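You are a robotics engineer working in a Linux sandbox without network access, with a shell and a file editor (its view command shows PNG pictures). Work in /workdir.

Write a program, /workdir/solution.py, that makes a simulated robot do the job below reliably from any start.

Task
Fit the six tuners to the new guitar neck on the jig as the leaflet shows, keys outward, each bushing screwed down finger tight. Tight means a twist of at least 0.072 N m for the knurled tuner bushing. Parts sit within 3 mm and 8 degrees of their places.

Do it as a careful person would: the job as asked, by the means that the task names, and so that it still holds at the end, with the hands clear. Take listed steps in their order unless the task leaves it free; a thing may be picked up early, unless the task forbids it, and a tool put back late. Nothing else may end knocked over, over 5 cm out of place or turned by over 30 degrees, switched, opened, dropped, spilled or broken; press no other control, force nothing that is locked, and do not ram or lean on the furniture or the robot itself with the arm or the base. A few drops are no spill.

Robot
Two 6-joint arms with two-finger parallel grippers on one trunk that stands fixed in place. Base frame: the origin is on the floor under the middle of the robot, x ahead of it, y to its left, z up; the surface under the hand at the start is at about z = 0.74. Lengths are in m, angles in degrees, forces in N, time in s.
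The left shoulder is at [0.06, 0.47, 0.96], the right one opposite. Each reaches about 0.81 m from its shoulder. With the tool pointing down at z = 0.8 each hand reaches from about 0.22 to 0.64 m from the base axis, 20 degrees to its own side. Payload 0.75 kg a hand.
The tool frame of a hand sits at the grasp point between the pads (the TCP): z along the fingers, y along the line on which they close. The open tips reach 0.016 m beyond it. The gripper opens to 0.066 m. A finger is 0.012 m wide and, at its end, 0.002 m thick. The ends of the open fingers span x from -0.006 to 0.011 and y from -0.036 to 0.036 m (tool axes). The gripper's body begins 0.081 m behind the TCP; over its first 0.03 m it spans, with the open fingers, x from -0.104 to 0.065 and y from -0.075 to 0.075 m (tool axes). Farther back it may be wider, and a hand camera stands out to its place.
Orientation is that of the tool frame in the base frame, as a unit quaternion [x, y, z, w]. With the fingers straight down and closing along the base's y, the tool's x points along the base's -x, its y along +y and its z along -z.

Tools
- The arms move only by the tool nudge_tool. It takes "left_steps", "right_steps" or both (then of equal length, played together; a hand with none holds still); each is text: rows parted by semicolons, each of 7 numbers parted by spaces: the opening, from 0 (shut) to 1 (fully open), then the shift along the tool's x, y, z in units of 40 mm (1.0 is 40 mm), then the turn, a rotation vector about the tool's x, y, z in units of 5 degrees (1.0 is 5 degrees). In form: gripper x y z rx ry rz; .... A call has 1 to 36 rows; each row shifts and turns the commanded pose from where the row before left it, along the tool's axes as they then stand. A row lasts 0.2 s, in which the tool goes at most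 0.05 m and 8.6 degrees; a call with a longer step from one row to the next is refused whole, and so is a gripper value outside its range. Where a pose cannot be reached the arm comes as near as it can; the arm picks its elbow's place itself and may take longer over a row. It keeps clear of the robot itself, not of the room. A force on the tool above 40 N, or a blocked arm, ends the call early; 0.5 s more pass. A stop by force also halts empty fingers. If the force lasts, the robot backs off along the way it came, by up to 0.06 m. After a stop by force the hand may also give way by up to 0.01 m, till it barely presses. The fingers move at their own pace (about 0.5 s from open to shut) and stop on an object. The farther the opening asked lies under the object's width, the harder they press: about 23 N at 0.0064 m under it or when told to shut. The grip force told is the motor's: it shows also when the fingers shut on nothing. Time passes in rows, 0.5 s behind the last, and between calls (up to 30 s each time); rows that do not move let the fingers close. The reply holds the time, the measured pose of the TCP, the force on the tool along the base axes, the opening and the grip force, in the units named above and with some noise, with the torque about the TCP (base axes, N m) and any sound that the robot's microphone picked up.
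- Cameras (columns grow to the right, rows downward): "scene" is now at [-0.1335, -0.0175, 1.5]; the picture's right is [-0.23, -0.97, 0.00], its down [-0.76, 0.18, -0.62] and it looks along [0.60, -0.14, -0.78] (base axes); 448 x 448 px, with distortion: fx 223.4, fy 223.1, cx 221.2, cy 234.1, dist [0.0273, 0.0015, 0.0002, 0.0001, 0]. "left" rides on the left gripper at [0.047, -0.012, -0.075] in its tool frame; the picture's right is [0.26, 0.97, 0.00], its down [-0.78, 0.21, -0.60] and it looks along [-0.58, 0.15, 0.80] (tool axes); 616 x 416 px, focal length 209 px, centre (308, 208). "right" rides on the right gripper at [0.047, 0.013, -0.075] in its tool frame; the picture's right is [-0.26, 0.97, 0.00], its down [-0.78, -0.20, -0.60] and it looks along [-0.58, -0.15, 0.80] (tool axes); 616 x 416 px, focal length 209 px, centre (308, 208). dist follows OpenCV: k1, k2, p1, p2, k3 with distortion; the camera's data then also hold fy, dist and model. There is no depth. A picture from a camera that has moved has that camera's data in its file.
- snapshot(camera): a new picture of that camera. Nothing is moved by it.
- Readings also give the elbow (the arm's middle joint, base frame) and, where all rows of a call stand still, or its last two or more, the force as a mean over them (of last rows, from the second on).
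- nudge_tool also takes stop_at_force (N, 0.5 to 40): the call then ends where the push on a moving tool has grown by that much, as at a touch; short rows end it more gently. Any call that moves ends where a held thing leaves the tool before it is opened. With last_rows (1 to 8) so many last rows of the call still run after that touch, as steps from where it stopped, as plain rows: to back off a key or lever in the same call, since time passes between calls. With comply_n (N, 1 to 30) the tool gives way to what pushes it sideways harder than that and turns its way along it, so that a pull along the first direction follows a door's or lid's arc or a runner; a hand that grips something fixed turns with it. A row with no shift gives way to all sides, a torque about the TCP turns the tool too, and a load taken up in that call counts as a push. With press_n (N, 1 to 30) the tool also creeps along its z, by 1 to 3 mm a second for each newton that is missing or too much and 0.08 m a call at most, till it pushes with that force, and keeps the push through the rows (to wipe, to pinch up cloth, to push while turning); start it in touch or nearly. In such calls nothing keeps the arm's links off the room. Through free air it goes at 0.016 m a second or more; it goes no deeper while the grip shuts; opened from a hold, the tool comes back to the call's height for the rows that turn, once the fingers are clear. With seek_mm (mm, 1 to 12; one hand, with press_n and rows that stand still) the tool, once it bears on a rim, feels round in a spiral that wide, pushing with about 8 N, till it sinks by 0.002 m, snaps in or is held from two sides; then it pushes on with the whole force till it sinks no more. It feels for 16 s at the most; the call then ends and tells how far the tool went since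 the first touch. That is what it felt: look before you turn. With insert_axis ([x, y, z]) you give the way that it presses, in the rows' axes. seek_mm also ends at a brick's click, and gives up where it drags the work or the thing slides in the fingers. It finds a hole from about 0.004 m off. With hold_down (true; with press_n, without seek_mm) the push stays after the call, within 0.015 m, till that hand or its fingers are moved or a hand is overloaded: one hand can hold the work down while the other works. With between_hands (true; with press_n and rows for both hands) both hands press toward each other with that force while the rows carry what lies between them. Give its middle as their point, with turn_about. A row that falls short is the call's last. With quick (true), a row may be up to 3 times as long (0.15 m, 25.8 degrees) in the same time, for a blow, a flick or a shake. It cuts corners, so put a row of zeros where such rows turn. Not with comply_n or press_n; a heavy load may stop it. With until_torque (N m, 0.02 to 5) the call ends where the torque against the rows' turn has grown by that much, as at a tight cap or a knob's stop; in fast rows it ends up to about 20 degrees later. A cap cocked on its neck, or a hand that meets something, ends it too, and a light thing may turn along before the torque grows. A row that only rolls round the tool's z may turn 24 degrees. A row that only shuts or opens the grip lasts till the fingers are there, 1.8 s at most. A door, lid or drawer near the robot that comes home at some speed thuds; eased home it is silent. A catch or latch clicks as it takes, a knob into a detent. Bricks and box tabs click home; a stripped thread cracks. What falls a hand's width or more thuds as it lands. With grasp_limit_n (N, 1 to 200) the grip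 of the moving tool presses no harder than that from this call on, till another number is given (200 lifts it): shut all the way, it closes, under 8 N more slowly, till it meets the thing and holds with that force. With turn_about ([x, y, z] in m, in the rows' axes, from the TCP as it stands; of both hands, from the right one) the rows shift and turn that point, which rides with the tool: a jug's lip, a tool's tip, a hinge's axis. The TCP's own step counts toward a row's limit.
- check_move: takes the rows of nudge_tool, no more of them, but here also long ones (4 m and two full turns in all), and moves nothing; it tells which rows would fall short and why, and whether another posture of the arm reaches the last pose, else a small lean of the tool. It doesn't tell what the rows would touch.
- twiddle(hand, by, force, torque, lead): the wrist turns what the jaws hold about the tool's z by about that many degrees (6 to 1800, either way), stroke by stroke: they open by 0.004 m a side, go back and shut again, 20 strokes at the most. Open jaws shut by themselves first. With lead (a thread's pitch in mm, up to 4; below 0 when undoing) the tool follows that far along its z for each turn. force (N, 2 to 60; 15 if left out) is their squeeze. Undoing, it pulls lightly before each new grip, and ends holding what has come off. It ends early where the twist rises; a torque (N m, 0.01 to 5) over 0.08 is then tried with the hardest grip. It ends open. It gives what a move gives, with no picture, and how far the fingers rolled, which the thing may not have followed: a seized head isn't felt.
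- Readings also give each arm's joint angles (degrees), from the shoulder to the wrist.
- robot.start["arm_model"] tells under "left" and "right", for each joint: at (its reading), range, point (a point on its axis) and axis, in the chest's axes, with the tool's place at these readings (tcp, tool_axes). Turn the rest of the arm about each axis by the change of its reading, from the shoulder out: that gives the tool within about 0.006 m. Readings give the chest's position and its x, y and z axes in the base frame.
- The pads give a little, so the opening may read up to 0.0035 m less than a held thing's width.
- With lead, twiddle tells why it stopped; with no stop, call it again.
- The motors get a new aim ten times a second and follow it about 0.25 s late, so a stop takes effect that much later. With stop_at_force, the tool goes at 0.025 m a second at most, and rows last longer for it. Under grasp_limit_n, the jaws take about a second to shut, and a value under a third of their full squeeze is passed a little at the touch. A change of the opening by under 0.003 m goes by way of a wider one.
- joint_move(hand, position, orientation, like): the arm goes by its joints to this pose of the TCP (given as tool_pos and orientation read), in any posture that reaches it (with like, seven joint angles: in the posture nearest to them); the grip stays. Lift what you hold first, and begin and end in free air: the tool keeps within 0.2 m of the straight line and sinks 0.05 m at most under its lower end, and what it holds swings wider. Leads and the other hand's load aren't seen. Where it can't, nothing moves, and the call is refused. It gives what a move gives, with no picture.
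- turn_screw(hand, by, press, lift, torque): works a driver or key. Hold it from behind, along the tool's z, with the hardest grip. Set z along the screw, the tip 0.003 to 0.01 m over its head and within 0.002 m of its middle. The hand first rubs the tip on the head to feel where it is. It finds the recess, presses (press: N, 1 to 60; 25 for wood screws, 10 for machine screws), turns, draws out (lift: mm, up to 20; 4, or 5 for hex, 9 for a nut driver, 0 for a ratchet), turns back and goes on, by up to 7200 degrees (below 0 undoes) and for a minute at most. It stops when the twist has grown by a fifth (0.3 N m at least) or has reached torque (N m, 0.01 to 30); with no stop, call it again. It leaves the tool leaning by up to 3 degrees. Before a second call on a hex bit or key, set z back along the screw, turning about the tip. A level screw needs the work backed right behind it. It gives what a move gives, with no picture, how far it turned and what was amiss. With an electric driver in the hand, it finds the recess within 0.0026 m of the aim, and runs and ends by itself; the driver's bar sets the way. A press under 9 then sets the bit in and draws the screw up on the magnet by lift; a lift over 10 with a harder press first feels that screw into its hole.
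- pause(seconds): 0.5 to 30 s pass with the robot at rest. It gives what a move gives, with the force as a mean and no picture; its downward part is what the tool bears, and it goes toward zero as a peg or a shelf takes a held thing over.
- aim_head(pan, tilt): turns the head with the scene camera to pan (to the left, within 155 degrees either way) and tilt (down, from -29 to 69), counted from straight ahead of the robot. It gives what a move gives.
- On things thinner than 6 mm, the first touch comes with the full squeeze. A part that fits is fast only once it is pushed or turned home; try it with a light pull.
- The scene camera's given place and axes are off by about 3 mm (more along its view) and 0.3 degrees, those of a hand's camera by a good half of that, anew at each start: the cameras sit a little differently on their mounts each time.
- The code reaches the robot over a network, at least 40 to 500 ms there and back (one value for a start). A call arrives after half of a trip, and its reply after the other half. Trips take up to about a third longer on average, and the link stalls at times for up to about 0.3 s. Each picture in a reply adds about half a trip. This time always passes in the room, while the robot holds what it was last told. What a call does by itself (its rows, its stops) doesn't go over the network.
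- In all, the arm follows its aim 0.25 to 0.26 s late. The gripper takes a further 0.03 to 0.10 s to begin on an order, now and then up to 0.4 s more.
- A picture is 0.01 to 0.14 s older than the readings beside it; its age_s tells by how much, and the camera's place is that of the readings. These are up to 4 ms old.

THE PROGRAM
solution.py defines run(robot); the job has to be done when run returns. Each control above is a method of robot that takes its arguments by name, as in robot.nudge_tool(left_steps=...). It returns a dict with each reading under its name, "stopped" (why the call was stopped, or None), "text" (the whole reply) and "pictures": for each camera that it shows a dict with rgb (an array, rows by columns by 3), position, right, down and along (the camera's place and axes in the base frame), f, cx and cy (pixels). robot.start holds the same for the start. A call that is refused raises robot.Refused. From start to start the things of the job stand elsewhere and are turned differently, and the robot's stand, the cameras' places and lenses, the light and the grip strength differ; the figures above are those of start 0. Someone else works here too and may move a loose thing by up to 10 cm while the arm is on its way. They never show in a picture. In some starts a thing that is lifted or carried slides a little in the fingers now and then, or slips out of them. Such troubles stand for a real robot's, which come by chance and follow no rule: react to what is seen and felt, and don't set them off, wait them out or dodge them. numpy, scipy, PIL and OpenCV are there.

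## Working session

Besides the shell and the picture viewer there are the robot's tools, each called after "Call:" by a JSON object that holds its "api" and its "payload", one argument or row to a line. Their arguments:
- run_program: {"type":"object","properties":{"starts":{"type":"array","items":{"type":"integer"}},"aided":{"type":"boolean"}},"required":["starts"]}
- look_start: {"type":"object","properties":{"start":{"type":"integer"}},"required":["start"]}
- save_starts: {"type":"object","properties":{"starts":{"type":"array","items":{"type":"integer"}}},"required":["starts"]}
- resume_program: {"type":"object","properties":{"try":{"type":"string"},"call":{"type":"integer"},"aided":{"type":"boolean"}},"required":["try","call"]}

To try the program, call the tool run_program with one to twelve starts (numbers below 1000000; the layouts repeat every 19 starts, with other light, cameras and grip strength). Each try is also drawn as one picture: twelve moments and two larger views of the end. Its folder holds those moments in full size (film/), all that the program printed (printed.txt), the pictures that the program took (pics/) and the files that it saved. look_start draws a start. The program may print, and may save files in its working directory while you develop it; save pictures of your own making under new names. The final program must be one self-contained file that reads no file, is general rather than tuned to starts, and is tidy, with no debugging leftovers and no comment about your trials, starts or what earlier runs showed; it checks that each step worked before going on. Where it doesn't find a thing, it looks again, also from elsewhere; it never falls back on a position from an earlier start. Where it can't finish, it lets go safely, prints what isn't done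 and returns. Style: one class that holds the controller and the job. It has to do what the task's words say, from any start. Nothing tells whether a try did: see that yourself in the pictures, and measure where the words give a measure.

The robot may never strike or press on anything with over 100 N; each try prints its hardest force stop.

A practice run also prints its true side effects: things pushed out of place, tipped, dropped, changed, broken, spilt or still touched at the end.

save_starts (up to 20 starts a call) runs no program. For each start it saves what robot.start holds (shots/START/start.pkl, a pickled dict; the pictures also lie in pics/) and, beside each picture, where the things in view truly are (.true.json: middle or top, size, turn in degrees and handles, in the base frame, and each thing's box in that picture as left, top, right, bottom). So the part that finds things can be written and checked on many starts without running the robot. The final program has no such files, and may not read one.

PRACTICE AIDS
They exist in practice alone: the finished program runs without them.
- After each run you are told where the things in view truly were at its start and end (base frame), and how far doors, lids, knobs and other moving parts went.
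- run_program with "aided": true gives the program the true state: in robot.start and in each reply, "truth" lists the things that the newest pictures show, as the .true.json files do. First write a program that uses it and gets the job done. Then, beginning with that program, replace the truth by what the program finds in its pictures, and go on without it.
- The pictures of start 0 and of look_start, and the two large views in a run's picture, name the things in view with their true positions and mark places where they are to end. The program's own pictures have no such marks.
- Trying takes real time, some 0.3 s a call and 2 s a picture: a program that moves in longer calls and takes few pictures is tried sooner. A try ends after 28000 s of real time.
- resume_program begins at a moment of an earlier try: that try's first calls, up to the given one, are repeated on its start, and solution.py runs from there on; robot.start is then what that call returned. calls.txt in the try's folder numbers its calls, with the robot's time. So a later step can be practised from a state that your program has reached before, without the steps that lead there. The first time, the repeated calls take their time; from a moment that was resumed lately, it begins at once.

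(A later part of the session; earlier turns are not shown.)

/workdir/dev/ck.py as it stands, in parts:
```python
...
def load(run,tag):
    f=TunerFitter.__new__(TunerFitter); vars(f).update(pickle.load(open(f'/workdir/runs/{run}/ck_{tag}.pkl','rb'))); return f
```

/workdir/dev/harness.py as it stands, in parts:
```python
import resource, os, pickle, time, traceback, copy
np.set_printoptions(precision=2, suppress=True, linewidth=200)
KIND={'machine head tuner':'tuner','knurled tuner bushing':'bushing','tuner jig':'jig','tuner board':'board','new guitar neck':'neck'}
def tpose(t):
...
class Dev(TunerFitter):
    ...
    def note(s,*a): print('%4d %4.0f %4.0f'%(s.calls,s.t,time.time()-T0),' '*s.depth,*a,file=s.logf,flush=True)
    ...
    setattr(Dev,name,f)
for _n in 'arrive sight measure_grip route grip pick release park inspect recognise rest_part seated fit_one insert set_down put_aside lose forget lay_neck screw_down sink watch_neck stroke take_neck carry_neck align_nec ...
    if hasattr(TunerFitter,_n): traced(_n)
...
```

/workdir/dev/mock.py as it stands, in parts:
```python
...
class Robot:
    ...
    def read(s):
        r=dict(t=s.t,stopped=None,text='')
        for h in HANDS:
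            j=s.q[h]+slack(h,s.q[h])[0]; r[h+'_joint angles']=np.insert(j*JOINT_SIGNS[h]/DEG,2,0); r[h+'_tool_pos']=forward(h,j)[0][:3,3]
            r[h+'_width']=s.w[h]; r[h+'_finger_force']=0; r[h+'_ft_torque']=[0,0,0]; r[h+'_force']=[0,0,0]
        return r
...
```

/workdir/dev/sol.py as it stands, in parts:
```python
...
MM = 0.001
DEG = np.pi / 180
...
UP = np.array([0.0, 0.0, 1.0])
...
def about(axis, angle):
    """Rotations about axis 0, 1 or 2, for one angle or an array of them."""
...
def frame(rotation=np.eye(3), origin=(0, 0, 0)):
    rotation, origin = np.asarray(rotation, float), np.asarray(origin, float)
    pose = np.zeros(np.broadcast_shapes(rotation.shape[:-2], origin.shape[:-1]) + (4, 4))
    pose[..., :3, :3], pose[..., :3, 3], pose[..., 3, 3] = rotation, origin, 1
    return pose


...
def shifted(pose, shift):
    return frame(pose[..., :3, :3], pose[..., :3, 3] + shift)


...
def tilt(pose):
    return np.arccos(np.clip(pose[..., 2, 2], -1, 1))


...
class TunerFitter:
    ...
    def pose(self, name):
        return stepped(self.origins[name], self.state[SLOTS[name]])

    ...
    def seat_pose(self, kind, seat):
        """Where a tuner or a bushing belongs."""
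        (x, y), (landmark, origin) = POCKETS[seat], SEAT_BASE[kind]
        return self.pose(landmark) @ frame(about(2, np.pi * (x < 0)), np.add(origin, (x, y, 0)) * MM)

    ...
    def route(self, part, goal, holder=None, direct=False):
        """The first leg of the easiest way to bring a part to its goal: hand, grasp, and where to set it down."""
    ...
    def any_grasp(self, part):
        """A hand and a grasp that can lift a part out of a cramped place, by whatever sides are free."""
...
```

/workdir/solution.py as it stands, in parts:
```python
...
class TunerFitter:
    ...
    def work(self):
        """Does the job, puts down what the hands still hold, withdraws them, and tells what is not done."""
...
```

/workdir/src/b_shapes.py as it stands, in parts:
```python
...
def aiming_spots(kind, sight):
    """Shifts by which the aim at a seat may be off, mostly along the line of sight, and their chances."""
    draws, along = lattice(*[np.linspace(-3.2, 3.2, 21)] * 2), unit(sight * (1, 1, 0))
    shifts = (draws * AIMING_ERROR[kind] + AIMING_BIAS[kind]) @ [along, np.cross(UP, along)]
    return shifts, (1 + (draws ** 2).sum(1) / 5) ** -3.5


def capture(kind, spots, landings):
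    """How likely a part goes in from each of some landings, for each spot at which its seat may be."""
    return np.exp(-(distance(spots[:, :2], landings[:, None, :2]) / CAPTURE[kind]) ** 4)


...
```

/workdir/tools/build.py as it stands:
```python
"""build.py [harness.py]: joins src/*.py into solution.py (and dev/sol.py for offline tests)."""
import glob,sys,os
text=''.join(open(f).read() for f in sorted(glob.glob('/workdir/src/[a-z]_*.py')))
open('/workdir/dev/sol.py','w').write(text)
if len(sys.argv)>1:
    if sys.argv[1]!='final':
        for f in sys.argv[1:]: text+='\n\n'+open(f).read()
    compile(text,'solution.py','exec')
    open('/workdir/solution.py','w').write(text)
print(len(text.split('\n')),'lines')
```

```bash
cd /workdir; cat src/e_move.py; cat dev/ck.py
```

```text
    # ------------------------------------------------------------ moving

    def order(self, control, **arguments):
        try:
            self.reply = getattr(self.robot, control)(**arguments)
        except self.robot.Refused as refusal:
            raise Mishap(f"the robot refused a move: {refusal}") from refusal
        return self.reply

    def play(self, hand, commands, opening=None, **options):
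        """Moves the fingers, then the arm through commanded postures; tells whether it came to their end."""
        arm = self.arms[hand]
        if opening is not None and opening != arm.opening:
            arm.opening, commands = opening, [arm.aim, *commands]
        poses = np.array([forward(hand, joints)[0] for joints in [arm.aim, *commands]])
        rows = [" ".join(f"{value:.6f}" for value in (arm.opening / FULL_OPENING, *step[:3, 3] / ROW_SHIFT,
                                                      *turn_vector(step[:3, :3]) / ROW_TURN))
                for step in inverse(poses[:-1]) @ poses[1:]]
        for first in range(0, len(rows), MOST_ROWS):
            reply = self.order("nudge_tool", **{hand + "_steps": ";".join(rows[first:first + MOST_ROWS])}, **options)
            if reply["stopped"] or "short" in reply["text"]:
                self.lose_aim(hand)
                return False
        arm.aim = commands[-1]
        return True

    def lose_aim(self, hand):
        """Guesses the command after a call that has changed it in its own way."""
        arm, joints = self.arms[hand], self.joints(hand)
        arm.aim, arm.sure = joints - slack(hand, joints)[0] - arm.bias, False

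    def command(self, hand, joints):
        """Commands a posture by a joint move, which is more exact than rows and makes the command known."""
        if not np.isfinite(joints).all():
            raise Mishap("a pose is out of reach")
        pose = forward(hand, joints)[0]
        self.order("joint_move", hand=hand, position=pose[:3, 3].tolist(),
                   orientation=quaternion(pose[:3, :3]).tolist(),
                   like=np.insert(joints * JOINT_SIGNS[hand] / DEG, 2, 0).tolist())
        self.arms[hand].aim, self.arms[hand].sure = joints, True
        if self.reply["stopped"]:
            self.lose_aim(hand)

    def jump(self, hand, joints):
        self.command(hand, joints - slack(hand, joints)[0] - self.arms[hand].bias)

    def follow(self, hand, postures, **options):
        """Moves through postures, commanding beyond each by what sag and friction take away."""
        if not np.isfinite(postures).all():
            raise Mishap("a pose is out of reach")
        arm, last, commands = self.arms[hand], self.joints(hand), []
        sag, friction = slack(hand, last)
        lead = (arm.aim - last + sag + arm.bias) / friction
        for joints in postures:
            lead = np.clip(lead + (joints - last) / (0.05 * DEG), -1, 1)
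            sag, friction = slack(hand, joints)
            commands += in_rows(hand, (commands or [arm.aim])[-1], joints - sag - arm.bias + lead * friction)
            last = joints
        return self.play(hand, commands, **options)

    def line(self, hand, start, goal, pace):
        """The postures along a straight line between two tool poses, a pace apart."""
        step = step_to(start, goal)
        count = int(max(np.linalg.norm(step[:3]) / pace, np.linalg.norm(step[3:]) / (6 * DEG))) + 1
        return [self.readings_for(hand, stepped(start, step * (k + 1) / count)) for k in range(count)]

    def glide(self, hand, goal, pace=20 * MM, **options):
        return self.follow(hand, self.line(hand, self.tool(hand), goal, pace), **options)

    def rise(self, hand, height):
        tool = self.tool(hand)
        return self.glide(hand, shifted(tool, height * upward(tool)))

    def grip(self, hand, opening, **options):
        """Moves the fingers alone and waits for them."""
        return self.play(hand, [self.arms[hand].aim], min(opening, FULL_OPENING), **options)

    def arrive(self, hand, goal, via=None, **options):
        """Comes down on a pose with every joint running against its friction, and learns from the miss."""
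        arm, joints = self.arms[hand], self.readings_for(hand, goal)
        way = self.readings_for(hand, shifted(goal, 7 * MM * upward(goal))) - joints
        sag, friction = slack(hand, joints)
        way, lead = np.copysign(np.maximum(abs(way), 0.2 * DEG), way), np.copysign(friction, way)
        if via is None:
            self.jump(hand, joints + way + np.copysign(friction, joints + way - self.joints(hand)))
        else:
            self.follow(hand, via + [joints + way], **options)
        self.jump(hand, joints - lead)
        arm.arrivals += 1
        gain = max(0.9 / arm.arrivals, 0.4) * (arm.sure and not self.presses(hand))
        arm.bias += np.clip(gain * (self.joints(hand) - joints), -0.6 * DEG, 0.6 * DEG)
        arm.bias = np.clip(arm.bias, -1.5 * DEG, 1.5 * DEG)

    def presses(self, hand):
        return self.reply[hand + "_force"][2] > FIRM_TOUCH

    def settle(self, hand, goal, tolerance, points=np.zeros((1, 3))):
        """Arrives at a pose till points that ride with the tool are near their places, and tells how near."""
        for attempt in range(5):
            self.arrive(hand, goal)
            miss = distance((carry(self.tool(hand), points) - carry(goal, points)) * (1, 1, 0.4), 0).max()
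            if miss < tolerance * (1 + attempt / 4) or self.presses(hand):
                break
        return miss

    def sink(self, hand, depth):
        """Lowers the command from where the tool is, so that it presses lightly on what it meets."""
        tool = self.tool(hand)
        lower = self.readings_for(hand, shifted(tool, -depth * upward(tool)))
        self.command(hand, self.arms[hand].aim + lower - self.joints(hand))

    def lowest(self, hand, tool):
        """The height of the lowest point of a hand and of what it holds."""
        held, corners = self.arms[hand].held, [GRIPPERS[hand].corners, finger_shape(self.arms[hand].opening).corners]
        if held:
            corners.append(carry(held.grip, SHAPES[held.kind].corners))
        return carry(tool, np.vstack(corners))[:, 2].min()

    def aloft(self, hand, tool):
        """A tool pose raised, if need be, above everything on the table."""
        return shifted(tool, max(SAFE_HEIGHT - self.lowest(hand, tool), 0) * UP)

    def travel(self, hand, goal, opening=None):
        """Goes up, across and down to a tool pose; the other arm makes way first."""
        other = HANDS[hand == "left"]
        if not self.arms[other].parked and not self.arms[other].watching:
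            self.park(other)
        self.arms[hand].parked, self.arms[hand].watching, self.arms[hand].arrivals = False, False, 0
        self.cross(hand, goal, opening)

    def cross(self, hand, goal, opening=None):
        held = self.arms[hand].held
        for _ in range(3):
            if not self.arms[hand].sure:
                self.glide(hand, self.aloft(hand, self.tool(hand)))
                self.jump(hand, self.joints(hand))
            start = self.tool(hand)
            up, over = self.aloft(hand, start), self.aloft(hand, goal)
            postures = self.line(hand, start, up, 30 * MM)
            for joints in in_rows(hand, postures[-1], self.readings_for(hand, over), 0.85):
                tool = self.tool_at(hand, joints)[0]
                lift = max(SAFE_HEIGHT - self.lowest(hand, tool), 0) / distance(tool[:2, 3], SHOULDER[hand][:2])
                postures.append(joints - [0, lift, 0, 0, 0, 0])
            if self.follow(hand, postures + self.line(hand, over, goal, 20 * MM), opening=opening):
                return
            if held:
                self.check_hold(hand)
        raise Mishap("the way is blocked")

    def park(self, hand):
        self.cross(hand, frame(leaning(0, 0), SHOULDER[hand] + PARKING))
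        self.arms[hand].parked, self.arms[hand].watching = True, False

    def holds(self, hand):
        return self.reply[hand + "_width"] > 0.4 * PINCH_WIDTH[self.arms[hand].held.kind]

    def check_hold(self, hand):
        if not self.holds(hand):
            raise Mishap(f"the {self.arms[hand].held.kind} has slipped out")
from util import *
def load(run,tag):
    f=TunerFitter.__new__(TunerFitter); vars(f).update(pickle.load(open(f'/workdir/runs/{run}/ck_{tag}.pkl','rb'))); return f
```

```bash
cd /workdir/dev; cat > t30.py <<'E'
from ck import *
import time
for run,tag,pos,tl,seat in (('024_start92',1249,(.492,-.019,.745),69,5),('024_start85',1184,(.522,.071,.755),180,4),('024_start85',2732,(.510,.075,.755),180,4)):
    f=load(run,tag); f.setbacks=0
    for a in f.arms.values(): a.held=None
    for yaw in (82,262) if tl<170 else (0,):
        part=Record(kind='bushing',pose=frame(about(2,yaw*DEG)@about(1,tl*DEG),pos),seat=None); f.parts.append(part)
        for sb in (0,1,2):
            f.setbacks=sb
            try: l=f.route(part,shifted(f.seat_pose('bushing',seat),7*MM*UP)); print(run,yaw,sb,l.hand,l.legs,l.cost)
            except Mishap as e: print(run,yaw,sb,e)
        t=time.time()
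        try:
            h,g=f.any_grasp(part); T=part.pose@g; print('  any',h,T[:3,3].round(4),180-tilt(T)/DEG,'%.1fs'%(time.time()-t))
        except Mishap as e: print('  any',e)
        f.parts.pop()
for kind in ('bushing','tuner'):
    spots,ch=aiming_spots(kind,np.array([1.,0,-1]))
    tot=ch.sum()
    for a in range(8):
        aim=spots[np.argmax(capture(kind,spots,spots)@ch)]
        ch=ch*(1-.92*capture(kind,spots,aim[None]).max(0)); print(kind,(aim/MM).round(1),'left %.3f'%(ch.sum()/tot))
E
python t30.py
```

```text
024_start92 82 0 left 2 6.0705358760059465
024_start92 82 1 left 2 5.397381684191477
024_start92 82 2 left 2 5.152745538784023
  any right [ 0.491 -0.01   0.761] 26.00000000000003 0.1s
024_start92 262 0 there is no way to take a bushing to its place
024_start92 262 1 there is no way to take a bushing to its place
024_start92 262 2 there is no way to take a bushing to its place
  any right [ 0.493 -0.028  0.762] 20.00000000000003 0.1s
024_start85 0 0 left 3 11.542938337260583
024_start85 0 1 left 3 11.85571848648013
024_start85 0 2 left 3 12.374204148058983
  any left [0.52  0.071 0.757] 26.00000000000003 0.1s
024_start85 0 0 there is no way to take a bushing to its place
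024_start85 0 1 there is no way to take a bushing to its place
024_start85 0 2 there is no way to take a bushing to its place
  any left [0.513 0.076 0.758] 14.0 0.1s
bushing [0.4 0.  0. ] left 0.498
bushing [2.6 0.  0. ] left 0.345
bushing [-1.7  0.   0. ] left 0.192
bushing [0.4 0.  0. ] left 0.147
bushing [4.3 0.  0. ] left 0.116
bushing [-3.4  0.   0. ] left 0.085
bushing [-0.6 -0.9  0. ] left 0.070
bushing [1.5 1.1 0. ] left 0.056
tuner [0. 0. 0.] left 0.579
tuner [-0.7  0.   0. ] left 0.453
tuner [0.7 0.  0. ] left 0.333
tuner [ 0.  -0.9  0. ] left 0.274
tuner [0.  0.9 0. ] left 0.216
tuner [1.3 0.  0. ] left 0.180
tuner [-1.3  0.   0. ] left 0.145
tuner [-0.9 -1.1  0. ] left 0.125
```

```bash
cd /workdir; sed -i 's/turn_bushing push_home/turn_bushing push_home dislodge any_grasp seize feel_for_seat/' dev/harness.py
cat > dev/x15.py <<'E'
def experiment(d):
    start=int(d.folder.split('start')[-1].split('_')[0].split('/')[0]) if 'start' in d.folder else -1
    d.note('start',start,d.folder)
    if start in (96,97,100):
        forced=set(); inner=Dev.choose
        def choose(s,parts,goal):
            if parts[0].kind not in forced and len(parts)==4:
                forced.add(parts[0].kind); return None,None
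            return inner(s,parts,goal)
        Dev.choose=choose
    d.work()
E
python tools/build.py dev/harness.py dev/x15.py; python -c "import ast;ast.parse(open('solution.py').read())"; cp -r src cache/src_025; head -3 runs/024_start92/log.txt; ls runs | tail -3; df -h /workdir | tail -1
```

```text
2436 lines
   0    0    0  get_bearings
   0    0    0   park left
   3    4    5   park right
024_start91
024_start92
024_start93
/dev/vda        252G  2.0G   80G   3% /
```

```bash
cd /workdir; python - <<'E'
s=open('dev/x15.py').read()
s=s.replace("    start=int(d.folder.split('start')[-1].split('_')[0].split('/')[0]) if 'start' in d.folder else -1\n","    import re\n    m=re.search(r'start(\\d+)',d.folder); start=int(m.group(1)) if m else -1\n")
open('dev/x15.py','w').write(s)
E
cat dev/x15.py; python tools/build.py dev/harness.py dev/x15.py
```

```text
def experiment(d):
    import re
    m=re.search(r'start(\d+)',d.folder); start=int(m.group(1)) if m else -1
    d.note('start',start,d.folder)
    if start in (96,97,100):
        forced=set(); inner=Dev.choose
        def choose(s,parts,goal):
            if parts[0].kind not in forced and len(parts)==4:
                forced.add(parts[0].kind); return None,None
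            return inner(s,parts,goal)
        Dev.choose=choose
    d.work()
2437 lines
```

Call:
{"api": "run_program", "payload": {
  "starts": [96,97,100,103,105,106,113,104,111,99,110,108],
  "aided": true
}}

```text
start 96: the program ran to its end; ended at 2082 s after 940 calls; force stops 0; side effects: none; picture: runs/025_start96/film.png
truly, at the start (base frame, m): machine head tuner middle [0.421, 0.242, 0.772], turned -90.0 degrees; machine head tuner middle [0.643, 0.124, 0.76], turned -62.0 degrees; machine head tuner middle [0.464, 0.169, 0.772], turned 108.0 degrees; machine head tuner middle [0.595, 0.221, 0.772], turned 41.0 degrees; machine head tuner middle [0.557, 0.317, 0.76], turned 28.0 degrees; machine head tuner middle [0.471, 0.1, 0.772], turned 87.0 degrees; new guitar neck middle [0.401, -0.353, 0.781], turned -97.0 degrees; knurled tuner bushing middle [0.343, 0.061, 0.748], turned 141.0 degrees; knurled tuner bushing middle [0.439, 0.056, 0.748], turned 6.0 degrees; knurled tuner bushing middle [0.345, 0.123, 0.76], turned 13.0 degrees; knurled tuner bushing middle [0.441, 0.287, 0.748], turned -110.0 degrees; knurled tuner bushing middle [0.288, 0.176, 0.748], turned 169.0 degrees; tuner board middle [0.475, 0.165, 0.749], turned -90.0 degrees; tuner jig middle [0.545, -0.275, 0.759], turned -90.0 degrees; neck board middle [0.398, -0.375, 0.756], turned -97.0 degrees; tuner leaflet middle [0.784, -0.126, 0.873], turned -94.0 degrees
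truly, at the end (base frame, m): machine head tuner middle [0.507, -0.101, 0.781], turned 87.0 degrees; machine head tuner middle [0.582, -0.019, 0.781], turned -92.0 degrees; machine head tuner middle [0.507, -0.059, 0.781], turned 87.0 degrees; machine head tuner middle [0.582, -0.103, 0.781], turned -93.0 degrees; machine head tuner middle [0.582, -0.061, 0.781], turned -93.0 degrees; machine head tuner middle [0.507, -0.017, 0.781], turned 87.0 degrees; new guitar neck middle [0.545, -0.288, 0.781], turned -90.0 degrees; knurled tuner bushing middle [0.569, -0.06, 0.786], turned -1.0 degrees; knurled tuner bushing middle [0.569, -0.018, 0.786], turned 75.0 degrees; knurled tuner bushing middle [0.521, -0.102, 0.786], turned 125.0 degrees; knurled tuner bushing middle [0.521, -0.018, 0.786], turned -78.0 degrees; knurled tuner bushing middle [0.521, -0.06, 0.786], turned -91.0 degrees; knurled tuner bushing middle [0.569, -0.102, 0.786], turned 90.0 degrees; neck board middle [0.398, -0.375, 0.756], turned -97.0 degrees; tuner jig middle [0.545, -0.275, 0.759], turned -90.0 degrees; tuner board middle [0.475, 0.165, 0.749], turned -90.0 degrees
Mishap: a tuner lay in a cramped place.
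Mishap: a bushing lay in a cramped place.
Done: the six tuners are fitted and their bushings are tight.

start 97: the program ran to its end; ended at 1745 s after 990 calls; force stops 0; side effects: none; picture: runs/025_start97/film.png
truly, at the start (base frame, m): machine head tuner middle [0.443, 0.277, 0.764], turned 44.0 degrees; machine head tuner middle [0.654, 0.219, 0.76], turned -14.0 degrees; machine head tuner middle [0.51, 0.303, 0.76], turned 132.0 degrees; machine head tuner middle [0.592, 0.209, 0.772], turned -105.0 degrees; machine head tuner middle [0.45, 0.11, 0.772], turned 83.0 degrees; machine head tuner middle [0.618, 0.09, 0.766], turned 138.0 degrees; new guitar neck middle [0.398, -0.327, 0.781], turned -93.0 degrees; knurled tuner bushing middle [0.357, 0.08, 0.76], turned 158.0 degrees; knurled tuner bushing middle [0.43, 0.207, 0.76], turned 65.0 degrees; knurled tuner bushing middle [0.455, 0.051, 0.748], turned -70.0 degrees; knurled tuner bushing middle [0.297, 0.178, 0.748], turned 156.0 degrees; knurled tuner bushing middle [0.51, 0.197, 0.76], turned -153.0 degrees; knurled tuner bushing middle [0.463, 0.168, 0.76], turned -112.0 degrees; neck board middle [0.397, -0.349, 0.756], turned -93.0 degrees; tuner board middle [0.475, 0.165, 0.749], turned -90.0 degrees; tuner jig middle [0.545, -0.275, 0.759], turned -90.0 degrees
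truly, at the end (base frame, m): machine head tuner middle [0.586, -0.018, 0.781], turned -91.0 degrees; machine head tuner middle [0.511, -0.101, 0.781], turned 86.0 degrees; machine head tuner middle [0.511, -0.017, 0.781], turned 87.0 degrees; machine head tuner middle [0.586, -0.06, 0.781], turned -91.0 degrees; machine head tuner middle [0.586, -0.102, 0.781], turned -91.0 degrees; machine head tuner middle [0.511, -0.059, 0.781], turned 86.0 degrees; new guitar neck middle [0.547, -0.288, 0.781], turned -90.0 degrees; knurled tuner bushing middle [0.572, -0.018, 0.786], turned 94.0 degrees; knurled tuner bushing middle [0.524, -0.06, 0.786], turned -25.0 degrees; knurled tuner bushing middle [0.572, -0.06, 0.786], turned -108.0 degrees; knurled tuner bushing middle [0.572, -0.102, 0.786], turned 123.0 degrees; knurled tuner bushing middle [0.524, -0.102, 0.786], turned 78.0 degrees; knurled tuner bushing middle [0.525, -0.018, 0.786], turned 175.0 degrees; neck board middle [0.397, -0.349, 0.756], turned -93.0 degrees; tuner jig middle [0.547, -0.275, 0.759], turned -90.0 degrees; tuner board middle [0.475, 0.165, 0.749], turned -90.0 degrees
Mishap: a tuner lay in a cramped place.
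Mishap: a bushing lay in a cramped place.
Done: the six tuners are fitted and their bushings are tight.

start 100: the program ran to its end; ended at 1962 s after 1143 calls; force stops 0; side effects: none; picture: runs/025_start100/film.png
truly, at the start (base frame, m): machine head tuner middle [0.42, 0.098, 0.772], turned 152.0 degrees; machine head tuner middle [0.503, 0.119, 0.772], turned 153.0 degrees; machine head tuner middle [0.397, 0.27, 0.766], turned -152.0 degrees; machine head tuner middle [0.629, 0.203, 0.762], turned -7.0 degrees; machine head tuner middle [0.627, 0.1, 0.766], turned 67.0 degrees; machine head tuner middle [0.305, 0.194, 0.76], turned -136.0 degrees; new guitar neck middle [0.374, -0.277, 0.781], turned -91.0 degrees; knurled tuner bushing middle [0.488, 0.311, 0.748], turned 45.0 degrees; knurled tuner bushing middle [0.557, 0.31, 0.748], turned -156.0 degrees; knurled tuner bushing middle [0.472, 0.038, 0.748], turned -100.0 degrees; knurled tuner bushing middle [0.452, 0.281, 0.748], turned -81.0 degrees; knurled tuner bushing middle [0.363, 0.154, 0.76], turned 147.0 degrees; tuner board middle [0.475, 0.165, 0.749], turned -90.0 degrees; neck board middle [0.373, -0.3, 0.756], turned -91.0 degrees; red mini plug middle [0.724, 0.162, 0.745], turned 90.0 degrees; red mini plug middle [0.724, 0.198, 0.745], turned 90.0 degrees
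truly, at the end (base frame, m): machine head tuner middle [0.583, -0.061, 0.781], turned -92.0 degrees; machine head tuner middle [0.508, -0.017, 0.781], turned 87.0 degrees; machine head tuner middle [0.508, -0.059, 0.781], turned 87.0 degrees; machine head tuner middle [0.508, -0.101, 0.781], turned 86.0 degrees; machine head tuner middle [0.583, -0.103, 0.781], turned -93.0 degrees; machine head tuner middle [0.583, -0.018, 0.781], turned -91.0 degrees; new guitar neck middle [0.544, -0.288, 0.781], turned -90.0 degrees; knurled tuner bushing middle [0.522, -0.018, 0.786], turned -50.0 degrees; knurled tuner bushing middle [0.57, -0.102, 0.786], turned 102.0 degrees; knurled tuner bushing middle [0.57, -0.018, 0.786], turned -112.0 degrees; knurled tuner bushing middle [0.522, -0.102, 0.786], turned 173.0 degrees; knurled tuner bushing middle [0.522, -0.06, 0.786], turned -168.0 degrees; knurled tuner bushing middle [0.57, -0.06, 0.786], turned 127.0 degrees; neck board middle [0.373, -0.3, 0.756], turned -91.0 degrees; tuner jig middle [0.545, -0.275, 0.759], turned -90.0 degrees; tuner board middle [0.474, 0.166, 0.749], turned -90.0 degrees
Mishap: a tuner lay in a cramped place.
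Mishap: a bushing lay in a cramped place.
Done: the six tuners are fitted and their bushings are tight.

start 103: the program ran to its end; ended at 1866 s after 1026 calls; force stops 0; side effects: none; picture: runs/025_start103/film.png
truly, at the start (base frame, m): machine head tuner middle [0.618, 0.237, 0.767], turned 77.0 degrees; machine head tuner middle [0.539, 0.238, 0.772], turned 64.0 degrees; machine head tuner middle [0.639, 0.072, 0.76], turned -107.0 degrees; machine head tuner middle [0.345, 0.306, 0.76], turned -167.0 degrees; machine head tuner middle [0.434, 0.321, 0.76], turned -27.0 degrees; machine head tuner middle [0.319, 0.207, 0.764], turned 47.0 degrees; new guitar neck middle [0.392, -0.309, 0.781], turned -92.0 degrees; knurled tuner bushing middle [0.391, 0.121, 0.76], turned -2.0 degrees; knurled tuner bushing middle [0.522, 0.147, 0.76], turned -178.0 degrees; knurled tuner bushing middle [0.359, 0.043, 0.747], turned -9.0 degrees; knurled tuner bushing middle [0.461, 0.205, 0.76], turned -115.0 degrees; knurled tuner bushing middle [0.308, 0.096, 0.748], turned 136.0 degrees; tuner board middle [0.475, 0.165, 0.749], turned -90.0 degrees; neck board middle [0.391, -0.331, 0.756], turned -92.0 degrees; red mini plug middle [0.724, 0.198, 0.745], turned 90.0 degrees; red mini plug middle [0.724, 0.162, 0.745], turned 90.0 degrees
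truly, at the end (base frame, m): machine head tuner middle [0.512, -0.017, 0.781], turned 87.0 degrees; machine head tuner middle [0.587, -0.103, 0.781], turned -93.0 degrees; machine head tuner middle [0.512, -0.101, 0.781], turned 87.0 degrees; machine head tuner middle [0.587, -0.061, 0.781], turned -92.0 degrees; machine head tuner middle [0.587, -0.019, 0.781], turned -92.0 degrees; machine head tuner middle [0.512, -0.059, 0.781], turned 86.0 degrees; new guitar neck middle [0.547, -0.288, 0.781], turned -90.0 degrees; knurled tuner bushing middle [0.573, -0.06, 0.786], turned -50.0 degrees; knurled tuner bushing middle [0.526, -0.018, 0.786], turned 98.0 degrees; knurled tuner bushing middle [0.525, -0.06, 0.786], turned 146.0 degrees; knurled tuner bushing middle [0.573, -0.102, 0.786], turned -49.0 degrees; knurled tuner bushing middle [0.574, -0.019, 0.786], turned 64.0 degrees; neck board middle [0.391, -0.331, 0.756], turned -92.0 degrees; tuner jig middle [0.547, -0.275, 0.759], turned -91.0 degrees; tuner board middle [0.475, 0.165, 0.749], turned -90.0 degrees; yellow scrap tray middle [0.615, -0.682, 0.753], turned -90.0 degrees
Mishap: a bushing is not where it was.
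Done: the six tuners are fitted and their bushings are tight.

start 105: the program ran to its end; ended at 1849 s after 977 calls; force stops 0; side effects: none; picture: runs/025_start105/film.png
truly, at the start (base frame, m): machine head tuner middle [0.591, 0.231, 0.76], turned -140.0 degrees; machine head tuner middle [0.394, 0.253, 0.76], turned 4.0 degrees; machine head tuner middle [0.534, 0.159, 0.772], turned -100.0 degrees; machine head tuner middle [0.309, 0.071, 0.76], turned -137.0 degrees; machine head tuner middle [0.639, 0.029, 0.76], turned 22.0 degrees; machine head tuner middle [0.465, 0.223, 0.765], turned -137.0 degrees; new guitar neck middle [0.385, -0.373, 0.781], turned -89.0 degrees; knurled tuner bushing middle [0.435, 0.121, 0.76], turned -77.0 degrees; knurled tuner bushing middle [0.329, 0.195, 0.747], turned 89.0 degrees; knurled tuner bushing middle [0.291, 0.121, 0.748], turned -75.0 degrees; knurled tuner bushing middle [0.621, 0.141, 0.747], turned -90.0 degrees; knurled tuner bushing middle [0.466, -0.091, 0.748], turned -35.0 degrees; knurled tuner bushing middle [0.293, -0.082, 0.748], turned 47.0 degrees; tuner board middle [0.475, 0.115, 0.749], turned -90.0 degrees; neck board middle [0.385, -0.395, 0.756], turned -89.0 degrees; tuner jig middle [0.545, -0.325, 0.759], turned -90.0 degrees
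truly, at the end (base frame, m): machine head tuner middle [0.506, -0.109, 0.781], turned 87.0 degrees; machine head tuner middle [0.506, -0.067, 0.781], turned 87.0 degrees; new guitar neck middle [0.545, -0.337, 0.781], turned -90.0 degrees; knurled tuner bushing middle [0.519, -0.067, 0.786], turned -136.0 degrees; knurled tuner bushing middle [0.52, -0.109, 0.786], turned -125.0 degrees; knurled tuner bushing middle [0.568, -0.151, 0.786], turned -135.0 degrees; knurled tuner bushing middle [0.52, -0.151, 0.786], turned -139.0 degrees; knurled tuner bushing middle [0.568, -0.109, 0.786], turned 28.0 degrees; neck board middle [0.385, -0.395, 0.756], turned -89.0 degrees; tuner jig middle [0.545, -0.324, 0.759], turned -90.0 degrees
Done: the six tuners are fitted and their bushings are tight.

start 106: the program ran to its end; ended at 1678 s after 927 calls; force stops 0; side effects: none; picture: runs/025_start106/film.png
truly, at the start (base frame, m): machine head tuner middle [0.519, 0.216, 0.772], turned -16.0 degrees; machine head tuner middle [0.627, 0.266, 0.76], turned -176.0 degrees; machine head tuner middle [0.3, 0.237, 0.76], turned -38.0 degrees; machine head tuner middle [0.329, 0.303, 0.76], turned -1.0 degrees; machine head tuner middle [0.419, 0.401, 0.747], turned -94.0 degrees; machine head tuner middle [0.352, 0.384, 0.76], turned 173.0 degrees; new guitar neck middle [0.379, -0.224, 0.781], turned -88.0 degrees; knurled tuner bushing middle [0.305, 0.139, 0.748], turned -123.0 degrees; knurled tuner bushing middle [0.422, 0.16, 0.748], turned -143.0 degrees; knurled tuner bushing middle [0.523, 0.413, 0.748], turned 88.0 degrees; knurled tuner bushing middle [0.514, 0.378, 0.748], turned 12.0 degrees; knurled tuner bushing middle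 [0.56, 0.394, 0.748], turned -48.0 degrees; tuner board middle [0.475, 0.265, 0.749], turned -90.0 degrees; neck board middle [0.38, -0.247, 0.756], turned -88.0 degrees; tuner jig middle [0.545, -0.175, 0.759], turned -90.0 degrees; red mini plug middle [0.724, 0.332, 0.745], turned 90.0 degrees
truly, at the end (base frame, m): machine head tuner middle [0.579, 0.083, 0.781], turned -93.0 degrees; machine head tuner middle [0.504, 0.084, 0.781], turned 87.0 degrees; machine head tuner middle [0.579, 0.041, 0.781], turned -92.0 degrees; machine head tuner middle [0.58, 0.0, 0.781], turned -91.0 degrees; machine head tuner middle [0.505, 0.0, 0.781], turned 87.0 degrees; machine head tuner middle [0.504, 0.042, 0.781], turned 87.0 degrees; new guitar neck middle [0.544, -0.186, 0.781], turned -89.0 degrees; knurled tuner bushing middle [0.566, 0.0, 0.786], turned 177.0 degrees; knurled tuner bushing middle [0.518, -0.001, 0.786], turned -123.0 degrees; knurled tuner bushing middle [0.518, 0.083, 0.786], turned 55.0 degrees; knurled tuner bushing middle [0.518, 0.041, 0.786], turned -3.0 degrees; knurled tuner bushing middle [0.566, 0.042, 0.786], turned -154.0 degrees; knurled tuner bushing middle [0.566, 0.084, 0.786], turned -179.0 degrees; neck board middle [0.38, -0.247, 0.756], turned -88.0 degrees; tuner board middle [0.475, 0.265, 0.749], turned -90.0 degrees; yellow scrap tray middle [0.615, -0.582, 0.753], turned -90.0 degrees
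Done: the six tuners are fitted and their bushings are tight.

start 113: the program ran to its end; ended at 1500 s after 886 calls; force stops 0; side effects: none; picture: runs/025_start113/film.png
truly, at the start (base frame, m): machine head tuner middle [0.648, 0.225, 0.76], turned -42.0 degrees; machine head tuner middle [0.394, 0.45, 0.76], turned -173.0 degrees; machine head tuner middle [0.309, 0.159, 0.76], turned 177.0 degrees; machine head tuner middle [0.516, 0.41, 0.768], turned -173.0 degrees; machine head tuner middle [0.463, 0.464, 0.76], turned 21.0 degrees; machine head tuner middle [0.604, 0.392, 0.772], turned 158.0 degrees; new guitar neck middle [0.41, -0.121, 0.781], turned -89.0 degrees; knurled tuner bushing middle [0.394, 0.27, 0.76], turned 4.0 degrees; knurled tuner bushing middle [0.424, 0.241, 0.76], turned 29.0 degrees; knurled tuner bushing middle [0.335, 0.432, 0.748], turned -65.0 degrees; knurled tuner bushing middle [0.331, 0.223, 0.748], turned -119.0 degrees; knurled tuner bushing middle [0.408, 0.397, 0.76], turned 88.0 degrees; knurled tuner bushing middle [0.319, 0.347, 0.748], turned 54.0 degrees; neck board middle [0.411, -0.144, 0.756], turned -89.0 degrees; tuner board middle [0.475, 0.315, 0.749], turned -90.0 degrees; tuner jig middle [0.545, -0.125, 0.759], turned -90.0 degrees
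truly, at the end (base frame, m): machine head tuner middle [0.583, 0.089, 0.781], turned -93.0 degrees; machine head tuner middle [0.508, 0.048, 0.781], turned 87.0 degrees; machine head tuner middle [0.508, 0.091, 0.781], turned 87.0 degrees; machine head tuner middle [0.583, 0.131, 0.781], turned -93.0 degrees; machine head tuner middle [0.508, 0.132, 0.781], turned 87.0 degrees; new guitar neck middle [0.545, -0.138, 0.781], turned -90.0 degrees; knurled tuner bushing middle [0.569, 0.09, 0.786], turned -63.0 degrees; knurled tuner bushing middle [0.569, 0.132, 0.786], turned -29.0 degrees; knurled tuner bushing middle [0.521, 0.09, 0.786], turned 131.0 degrees; knurled tuner bushing middle [0.521, 0.132, 0.786], turned -175.0 degrees; knurled tuner bushing middle [0.569, 0.048, 0.786], turned -42.0 degrees; knurled tuner bushing middle [0.521, 0.048, 0.786], turned 138.0 degrees; tuner board middle [0.475, 0.315, 0.749], turned -90.0 degrees; yellow scrap tray middle [0.615, -0.532, 0.753], turned -90.0 degrees; neck board middle [0.411, -0.144, 0.756], turned -89.0 degrees
Done: the six tuners are fitted and their bushings are tight.

start 104: the program ran to its end; ended at 1659 s after 988 calls; force stops 0; side effects: none; picture: runs/025_start104/film.png
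truly, at the start (base frame, m): machine head tuner middle [0.416, 0.184, 0.747], turned -100.0 degrees; machine head tuner middle [0.426, 0.363, 0.772], turned 104.0 degrees; machine head tuner middle [0.344, 0.293, 0.76], turned -167.0 degrees; machine head tuner middle [0.677, 0.266, 0.765], turned 136.0 degrees; machine head tuner middle [0.478, 0.209, 0.76], turned -76.0 degrees; machine head tuner middle [0.703, 0.345, 0.76], turned -25.0 degrees; new guitar neck middle [0.454, -0.171, 0.781], turned -90.0 degrees; knurled tuner bushing middle [0.51, 0.457, 0.748], turned -80.0 degrees; knurled tuner bushing middle [0.384, 0.411, 0.747], turned 45.0 degrees; knurled tuner bushing middle [0.365, 0.108, 0.748], turned 116.0 degrees; knurled tuner bushing middle [0.34, 0.233, 0.748], turned -136.0 degrees; knurled tuner bushing middle [0.438, 0.457, 0.748], turned -46.0 degrees; knurled tuner bushing middle [0.655, 0.421, 0.747], turned 173.0 degrees; neck board middle [0.454, -0.193, 0.756], turned -90.0 degrees; tuner board middle [0.525, 0.315, 0.749], turned -90.0 degrees; tuner jig middle [0.595, -0.125, 0.759], turned -90.0 degrees
truly, at the end (base frame, m): machine head tuner middle [0.556, 0.05, 0.781], turned 88.0 degrees; machine head tuner middle [0.556, 0.134, 0.781], turned 88.0 degrees; machine head tuner middle [0.631, 0.091, 0.781], turned -93.0 degrees; machine head tuner middle [0.556, 0.092, 0.781], turned 87.0 degrees; machine head tuner middle [0.631, 0.133, 0.781], turned -92.0 degrees; new guitar neck middle [0.595, -0.136, 0.781], turned -90.0 degrees; knurled tuner bushing middle [0.617, 0.092, 0.786], turned 178.0 degrees; knurled tuner bushing middle [0.57, 0.049, 0.786], turned 137.0 degrees; knurled tuner bushing middle [0.617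, 0.134, 0.786], turned 67.0 degrees; knurled tuner bushing middle [0.569, 0.134, 0.786], turned 164.0 degrees; knurled tuner bushing middle [0.618, 0.05, 0.786], turned 156.0 degrees; knurled tuner bushing middle [0.569, 0.092, 0.786], turned 18.0 degrees; tuner board middle [0.525, 0.315, 0.749], turned -90.0 degrees; neck board middle [0.454, -0.193, 0.756], turned -90.0 degrees; yellow scrap tray middle [0.665, -0.532, 0.753], turned -90.0 degrees
Done: the six tuners are fitted and their bushings are tight.

start 111: the program ran to its end; ended at 1935 s after 1079 calls; force stops 0; side effects: none; picture: runs/025_start111/film.png
truly, at the start (base frame, m): machine head tuner middle [0.509, 0.216, 0.772], turned 173.0 degrees; machine head tuner middle [0.616, 0.261, 0.772], turned 171.0 degrees; machine head tuner middle [0.546, 0.36, 0.76], turned -64.0 degrees; machine head tuner middle [0.371, 0.164, 0.751], turned 152.0 degrees; machine head tuner middle [0.468, 0.354, 0.76], turned -174.0 degrees; machine head tuner middle [0.662, 0.186, 0.772], turned -67.0 degrees; new guitar neck middle [0.427, -0.251, 0.781], turned -90.0 degrees; knurled tuner bushing middle [0.439, 0.323, 0.747], turned 79.0 degrees; knurled tuner bushing middle [0.502, -0.082, 0.748], turned -150.0 degrees; knurled tuner bushing middle [0.512, 0.057, 0.748], turned 162.0 degrees; knurled tuner bushing middle [0.355, 0.033, 0.748], turned -43.0 degrees; knurled tuner bushing middle [0.582, 0.314, 0.748], turned -27.0 degrees; knurled tuner bushing middle [0.656, 0.257, 0.76], turned -95.0 degrees; neck board middle [0.427, -0.274, 0.756], turned -90.0 degrees; tuner jig middle [0.595, -0.225, 0.759], turned -90.0 degrees; tuner board middle [0.55, 0.209, 0.749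], turned -86.0 degrees
truly, at the end (base frame, m): machine head tuner middle [0.553, 0.032, 0.781], turned 88.0 degrees; machine head tuner middle [0.553, -0.009, 0.781], turned 87.0 degrees; machine head tuner middle [0.629, -0.052, 0.781], turned -91.0 degrees; machine head tuner middle [0.554, -0.051, 0.781], turned 88.0 degrees; machine head tuner middle [0.628, -0.01, 0.781], turned -91.0 degrees; machine head tuner middle [0.628, 0.032, 0.781], turned -90.0 degrees; new guitar neck middle [0.593, -0.237, 0.781], turned -89.0 degrees; knurled tuner bushing middle [0.567, -0.052, 0.786], turned 120.0 degrees; knurled tuner bushing middle [0.615, -0.051, 0.786], turned 118.0 degrees; knurled tuner bushing middle [0.566, 0.032, 0.786], turned 121.0 degrees; knurled tuner bushing middle [0.615, -0.009, 0.786], turned -44.0 degrees; knurled tuner bushing middle [0.567, -0.01, 0.786], turned -3.0 degrees; knurled tuner bushing middle [0.614, 0.032, 0.786], turned -165.0 degrees; neck board middle [0.427, -0.274, 0.756], turned -90.0 degrees; tuner board middle [0.55, 0.209, 0.749], turned -86.0 degrees; tuner jig middle [0.593, -0.225, 0.759], turned -89.0 degrees
Mishap: a tuner is not where it was.
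Done: the six tuners are fitted and their bushings are tight.

start 99: the program ran to its end; ended at 1956 s after 1092 calls; force stops 0; side effects: none; picture: runs/025_start99/film.png
truly, at the start (base frame, m): machine head tuner middle [0.375, 0.309, 0.765], turned -153.0 degrees; machine head tuner middle [0.362, 0.134, 0.76], turned 164.0 degrees; machine head tuner middle [0.396, 0.208, 0.772], turned -32.0 degrees; machine head tuner middle [0.423, 0.331, 0.76], turned 178.0 degrees; machine head tuner middle [0.687, 0.232, 0.76], turned -78.0 degrees; machine head tuner middle [0.543, 0.212, 0.772], turned 61.0 degrees; new guitar neck middle [0.452, -0.282, 0.781], turned -88.0 degrees; knurled tuner bushing middle [0.634, 0.287, 0.76], turned 82.0 degrees; knurled tuner bushing middle [0.51, 0.116, 0.748], turned 180.0 degrees; knurled tuner bushing middle [0.453, 0.237, 0.76], turned 32.0 degrees; knurled tuner bushing middle [0.428, 0.111, 0.748], turned 43.0 degrees; knurled tuner bushing middle [0.541, 0.287, 0.76], turned 72.0 degrees; knurled tuner bushing middle [0.668, 0.331, 0.748], turned -35.0 degrees; tuner board middle [0.525, 0.215, 0.749], turned -90.0 degrees
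truly, at the end (base frame, m): machine head tuner middle [0.551, -0.01, 0.781], turned 88.0 degrees; machine head tuner middle [0.627, -0.052, 0.781], turned -91.0 degrees; machine head tuner middle [0.55, 0.032, 0.781], turned 89.0 degrees; new guitar neck middle [0.593, -0.237, 0.781], turned -89.0 degrees; knurled tuner bushing middle [0.565, -0.052, 0.786], turned -47.0 degrees; knurled tuner bushing middle [0.613, -0.052, 0.786], turned -55.0 degrees; knurled tuner bushing middle [0.564, -0.01, 0.786], turned -15.0 degrees; neck board middle [0.452, -0.305, 0.756], turned -88.0 degrees; tuner board middle [0.525, 0.215, 0.749], turned -90.0 degrees; tuner jig middle [0.592, -0.225, 0.759], turned -89.0 degrees
Done: the six tuners are fitted and their bushings are tight.

start 110: the program ran to its end; ended at 2542 s after 1236 calls; force stops 0; side effects: none; picture: runs/025_start110/film.png
truly, at the start (base frame, m): machine head tuner middle [0.42, 0.294, 0.747], turned -72.0 degrees; machine head tuner middle [0.634, 0.102, 0.76], turned 13.0 degrees; machine head tuner middle [0.347, 0.2, 0.772], turned -24.0 degrees; machine head tuner middle [0.557, 0.187, 0.772], turned 96.0 degrees; machine head tuner middle [0.639, 0.178, 0.76], turned -103.0 degrees; machine head tuner middle [0.537, 0.056, 0.763], turned 87.0 degrees; new guitar neck middle [0.393, -0.353, 0.781], turned -93.0 degrees; knurled tuner bushing middle [0.467, 0.266, 0.747], turned -179.0 degrees; knurled tuner bushing middle [0.375, 0.078, 0.76], turned -141.0 degrees; knurled tuner bushing middle [0.638, 0.249, 0.748], turned -156.0 degrees; knurled tuner bushing middle [0.41, 0.061, 0.748], turned 55.0 degrees; knurled tuner bushing middle [0.31, 0.082, 0.748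], turned 16.0 degrees; tuner board middle [0.475, 0.165, 0.749], turned -90.0 degrees; neck board middle [0.392, -0.375, 0.756], turned -93.0 degrees; tuner jig middle [0.545, -0.275, 0.759], turned -90.0 degrees; red mini plug middle [0.724, 0.198, 0.745], turned 90.0 degrees
truly, at the end (base frame, m): machine head tuner middle [0.502, -0.101, 0.781], turned 87.0 degrees; machine head tuner middle [0.502, -0.059, 0.781], turned 87.0 degrees; machine head tuner middle [0.576, -0.06, 0.781], turned -93.0 degrees; machine head tuner middle [0.577, -0.102, 0.781], turned -93.0 degrees; machine head tuner middle [0.576, -0.018, 0.781], turned -92.0 degrees; machine head tuner middle [0.501, -0.017, 0.781], turned 87.0 degrees; new guitar neck middle [0.542, -0.287, 0.781], turned -89.0 degrees; knurled tuner bushing middle [0.516, -0.102, 0.786], turned -109.0 degrees; knurled tuner bushing middle [0.515, -0.06, 0.786], turned -84.0 degrees; knurled tuner bushing middle [0.563, -0.059, 0.786], turned -177.0 degrees; knurled tuner bushing middle [0.514, -0.018, 0.786], turned 178.0 degrees; knurled tuner bushing middle [0.564, -0.101, 0.786], turned -10.0 degrees; knurled tuner bushing middle [0.563, -0.017, 0.786], turned -1.0 degrees; neck board middle [0.392, -0.375, 0.756], turned -93.0 degrees; tuner jig middle [0.542, -0.274, 0.759], turned -89.0 degrees; tuner board middle [0.475, 0.165, 0.749], turned -90.0 degrees
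Mishap: there is no way to take a tuner to its place.
Mishap: a bushing is not where it was.
Done: the six tuners are fitted and their bushings are tight.

start 108: the program ran to its end; ended at 1898 s after 962 calls; force stops 0; side effects: none; picture: runs/025_start108/film.png
truly, at the start (base frame, m): machine head tuner middle [0.393, 0.31, 0.76], turned 53.0 degrees; machine head tuner middle [0.314, 0.203, 0.764], turned 126.0 degrees; machine head tuner middle [0.633, 0.111, 0.764], turned -130.0 degrees; machine head tuner middle [0.475, 0.217, 0.772], turned -60.0 degrees; machine head tuner middle [0.515, 0.281, 0.76], turned 135.0 degrees; machine head tuner middle [0.611, 0.297, 0.751], turned 52.0 degrees; new guitar neck middle [0.38, -0.287, 0.781], turned -90.0 degrees; knurled tuner bushing middle [0.464, 0.172, 0.76], turned 35.0 degrees; knurled tuner bushing middle [0.313, 0.001, 0.748], turned -30.0 degrees; knurled tuner bushing middle [0.456, 0.026, 0.748], turned -33.0 degrees; knurled tuner bushing middle [0.533, 0.151, 0.76], turned -171.0 degrees; knurled tuner bushing middle [0.456, -0.053, 0.748], turned 159.0 degrees; knurled tuner bushing middle [0.309, 0.1, 0.747], turned -99.0 degrees; tuner board middle [0.474, 0.166, 0.749], turned -88.0 degrees; neck board middle [0.38, -0.31, 0.756], turned -90.0 degrees; tuner jig middle [0.545, -0.275, 0.759], turned -90.0 degrees
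truly, at the end (base frame, m): machine head tuner middle [0.581, -0.061, 0.781], turned -93.0 degrees; machine head tuner middle [0.581, -0.019, 0.781], turned -93.0 degrees; machine head tuner middle [0.507, -0.101, 0.781], turned 86.0 degrees; machine head tuner middle [0.582, -0.103, 0.781], turned -93.0 degrees; machine head tuner middle [0.506, -0.017, 0.781], turned 87.0 degrees; machine head tuner middle [0.507, -0.059, 0.781], turned 87.0 degrees; new guitar neck middle [0.545, -0.288, 0.781], turned -90.0 degrees; knurled tuner bushing middle [0.52, -0.06, 0.786], turned -50.0 degrees; knurled tuner bushing middle [0.568, -0.06, 0.786], turned -97.0 degrees; knurled tuner bushing middle [0.568, -0.018, 0.786], turned -38.0 degrees; knurled tuner bushing middle [0.52, -0.018, 0.786], turned 126.0 degrees; knurled tuner bushing middle [0.568, -0.102, 0.786], turned 172.0 degrees; neck board middle [0.38, -0.31, 0.756], turned -90.0 degrees; tuner jig middle [0.544, -0.275, 0.759], turned -90.0 degrees; tuner board middle [0.474, 0.166, 0.749], turned -88.0 degrees
Done: the six tuners are fitted and their bushings are tight.
```

```bash
cd /workdir; for r in runs/025_*; do echo $r $(tail -1 $r/log.txt | cut -c1-60); grep -h "COMPLAIN\|CRASH" $r/log.txt; done
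```

```text
runs/025_start100 1143 1962 3730 CHECKPOINT 1143 cpu 75 rss 326 jig [0.545, -
 145  261  340  COMPLAIN a tuner lay in a cramped place
 675 1087 1874  COMPLAIN a bushing lay in a cramped place
runs/025_start103 1026 1866 3373 CHECKPOINT 1026 cpu 85 rss 317 jig [0.547, -
 930 1656 2928  COMPLAIN a bushing is not where it was
runs/025_start104 988 1659 3053 CHECKPOINT 988 cpu 121 rss 347 -
runs/025_start105 977 1849 3271 CHECKPOINT 977 cpu 108 rss 324 jig [0.545, -
runs/025_start106 927 1678 3320 CHECKPOINT 927 cpu 66 rss 321 -
runs/025_start108 962 1898 3320 CHECKPOINT 962 cpu 82 rss 335 jig [0.544, -0
runs/025_start110 1236 2541 4341 CHECKPOINT 1236 cpu 152 rss 324 jig [0.542,
 245  478  607  COMPLAIN there is no way to take a tuner to its place
 913 1846 3088  COMPLAIN a bushing is not where it was
runs/025_start111 1079 1934 3539 CHECKPOINT 1079 cpu 107 rss 334 jig [0.593,
 237  422  542  COMPLAIN a tuner is not where it was
runs/025_start113 886 1500 2844 CHECKPOINT 886 cpu 57 rss 317 -
runs/025_start96 940 2082 3766 CHECKPOINT 940 cpu 63 rss 321 jig [0.545, -0
 149  302  368  COMPLAIN a tuner lay in a cramped place
 555 1115 1764  COMPLAIN a bushing lay in a cramped place
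runs/025_start97 990 1745 3116 CHECKPOINT 990 cpu 73 rss 328 jig [0.547, -0
 141  256  323  COMPLAIN a tuner lay in a cramped place
 602  965 1587  COMPLAIN a bushing lay in a cramped place
runs/025_start99 1092 1956 3471 CHECKPOINT 1092 cpu 85 rss 332 jig [0.592, -
```

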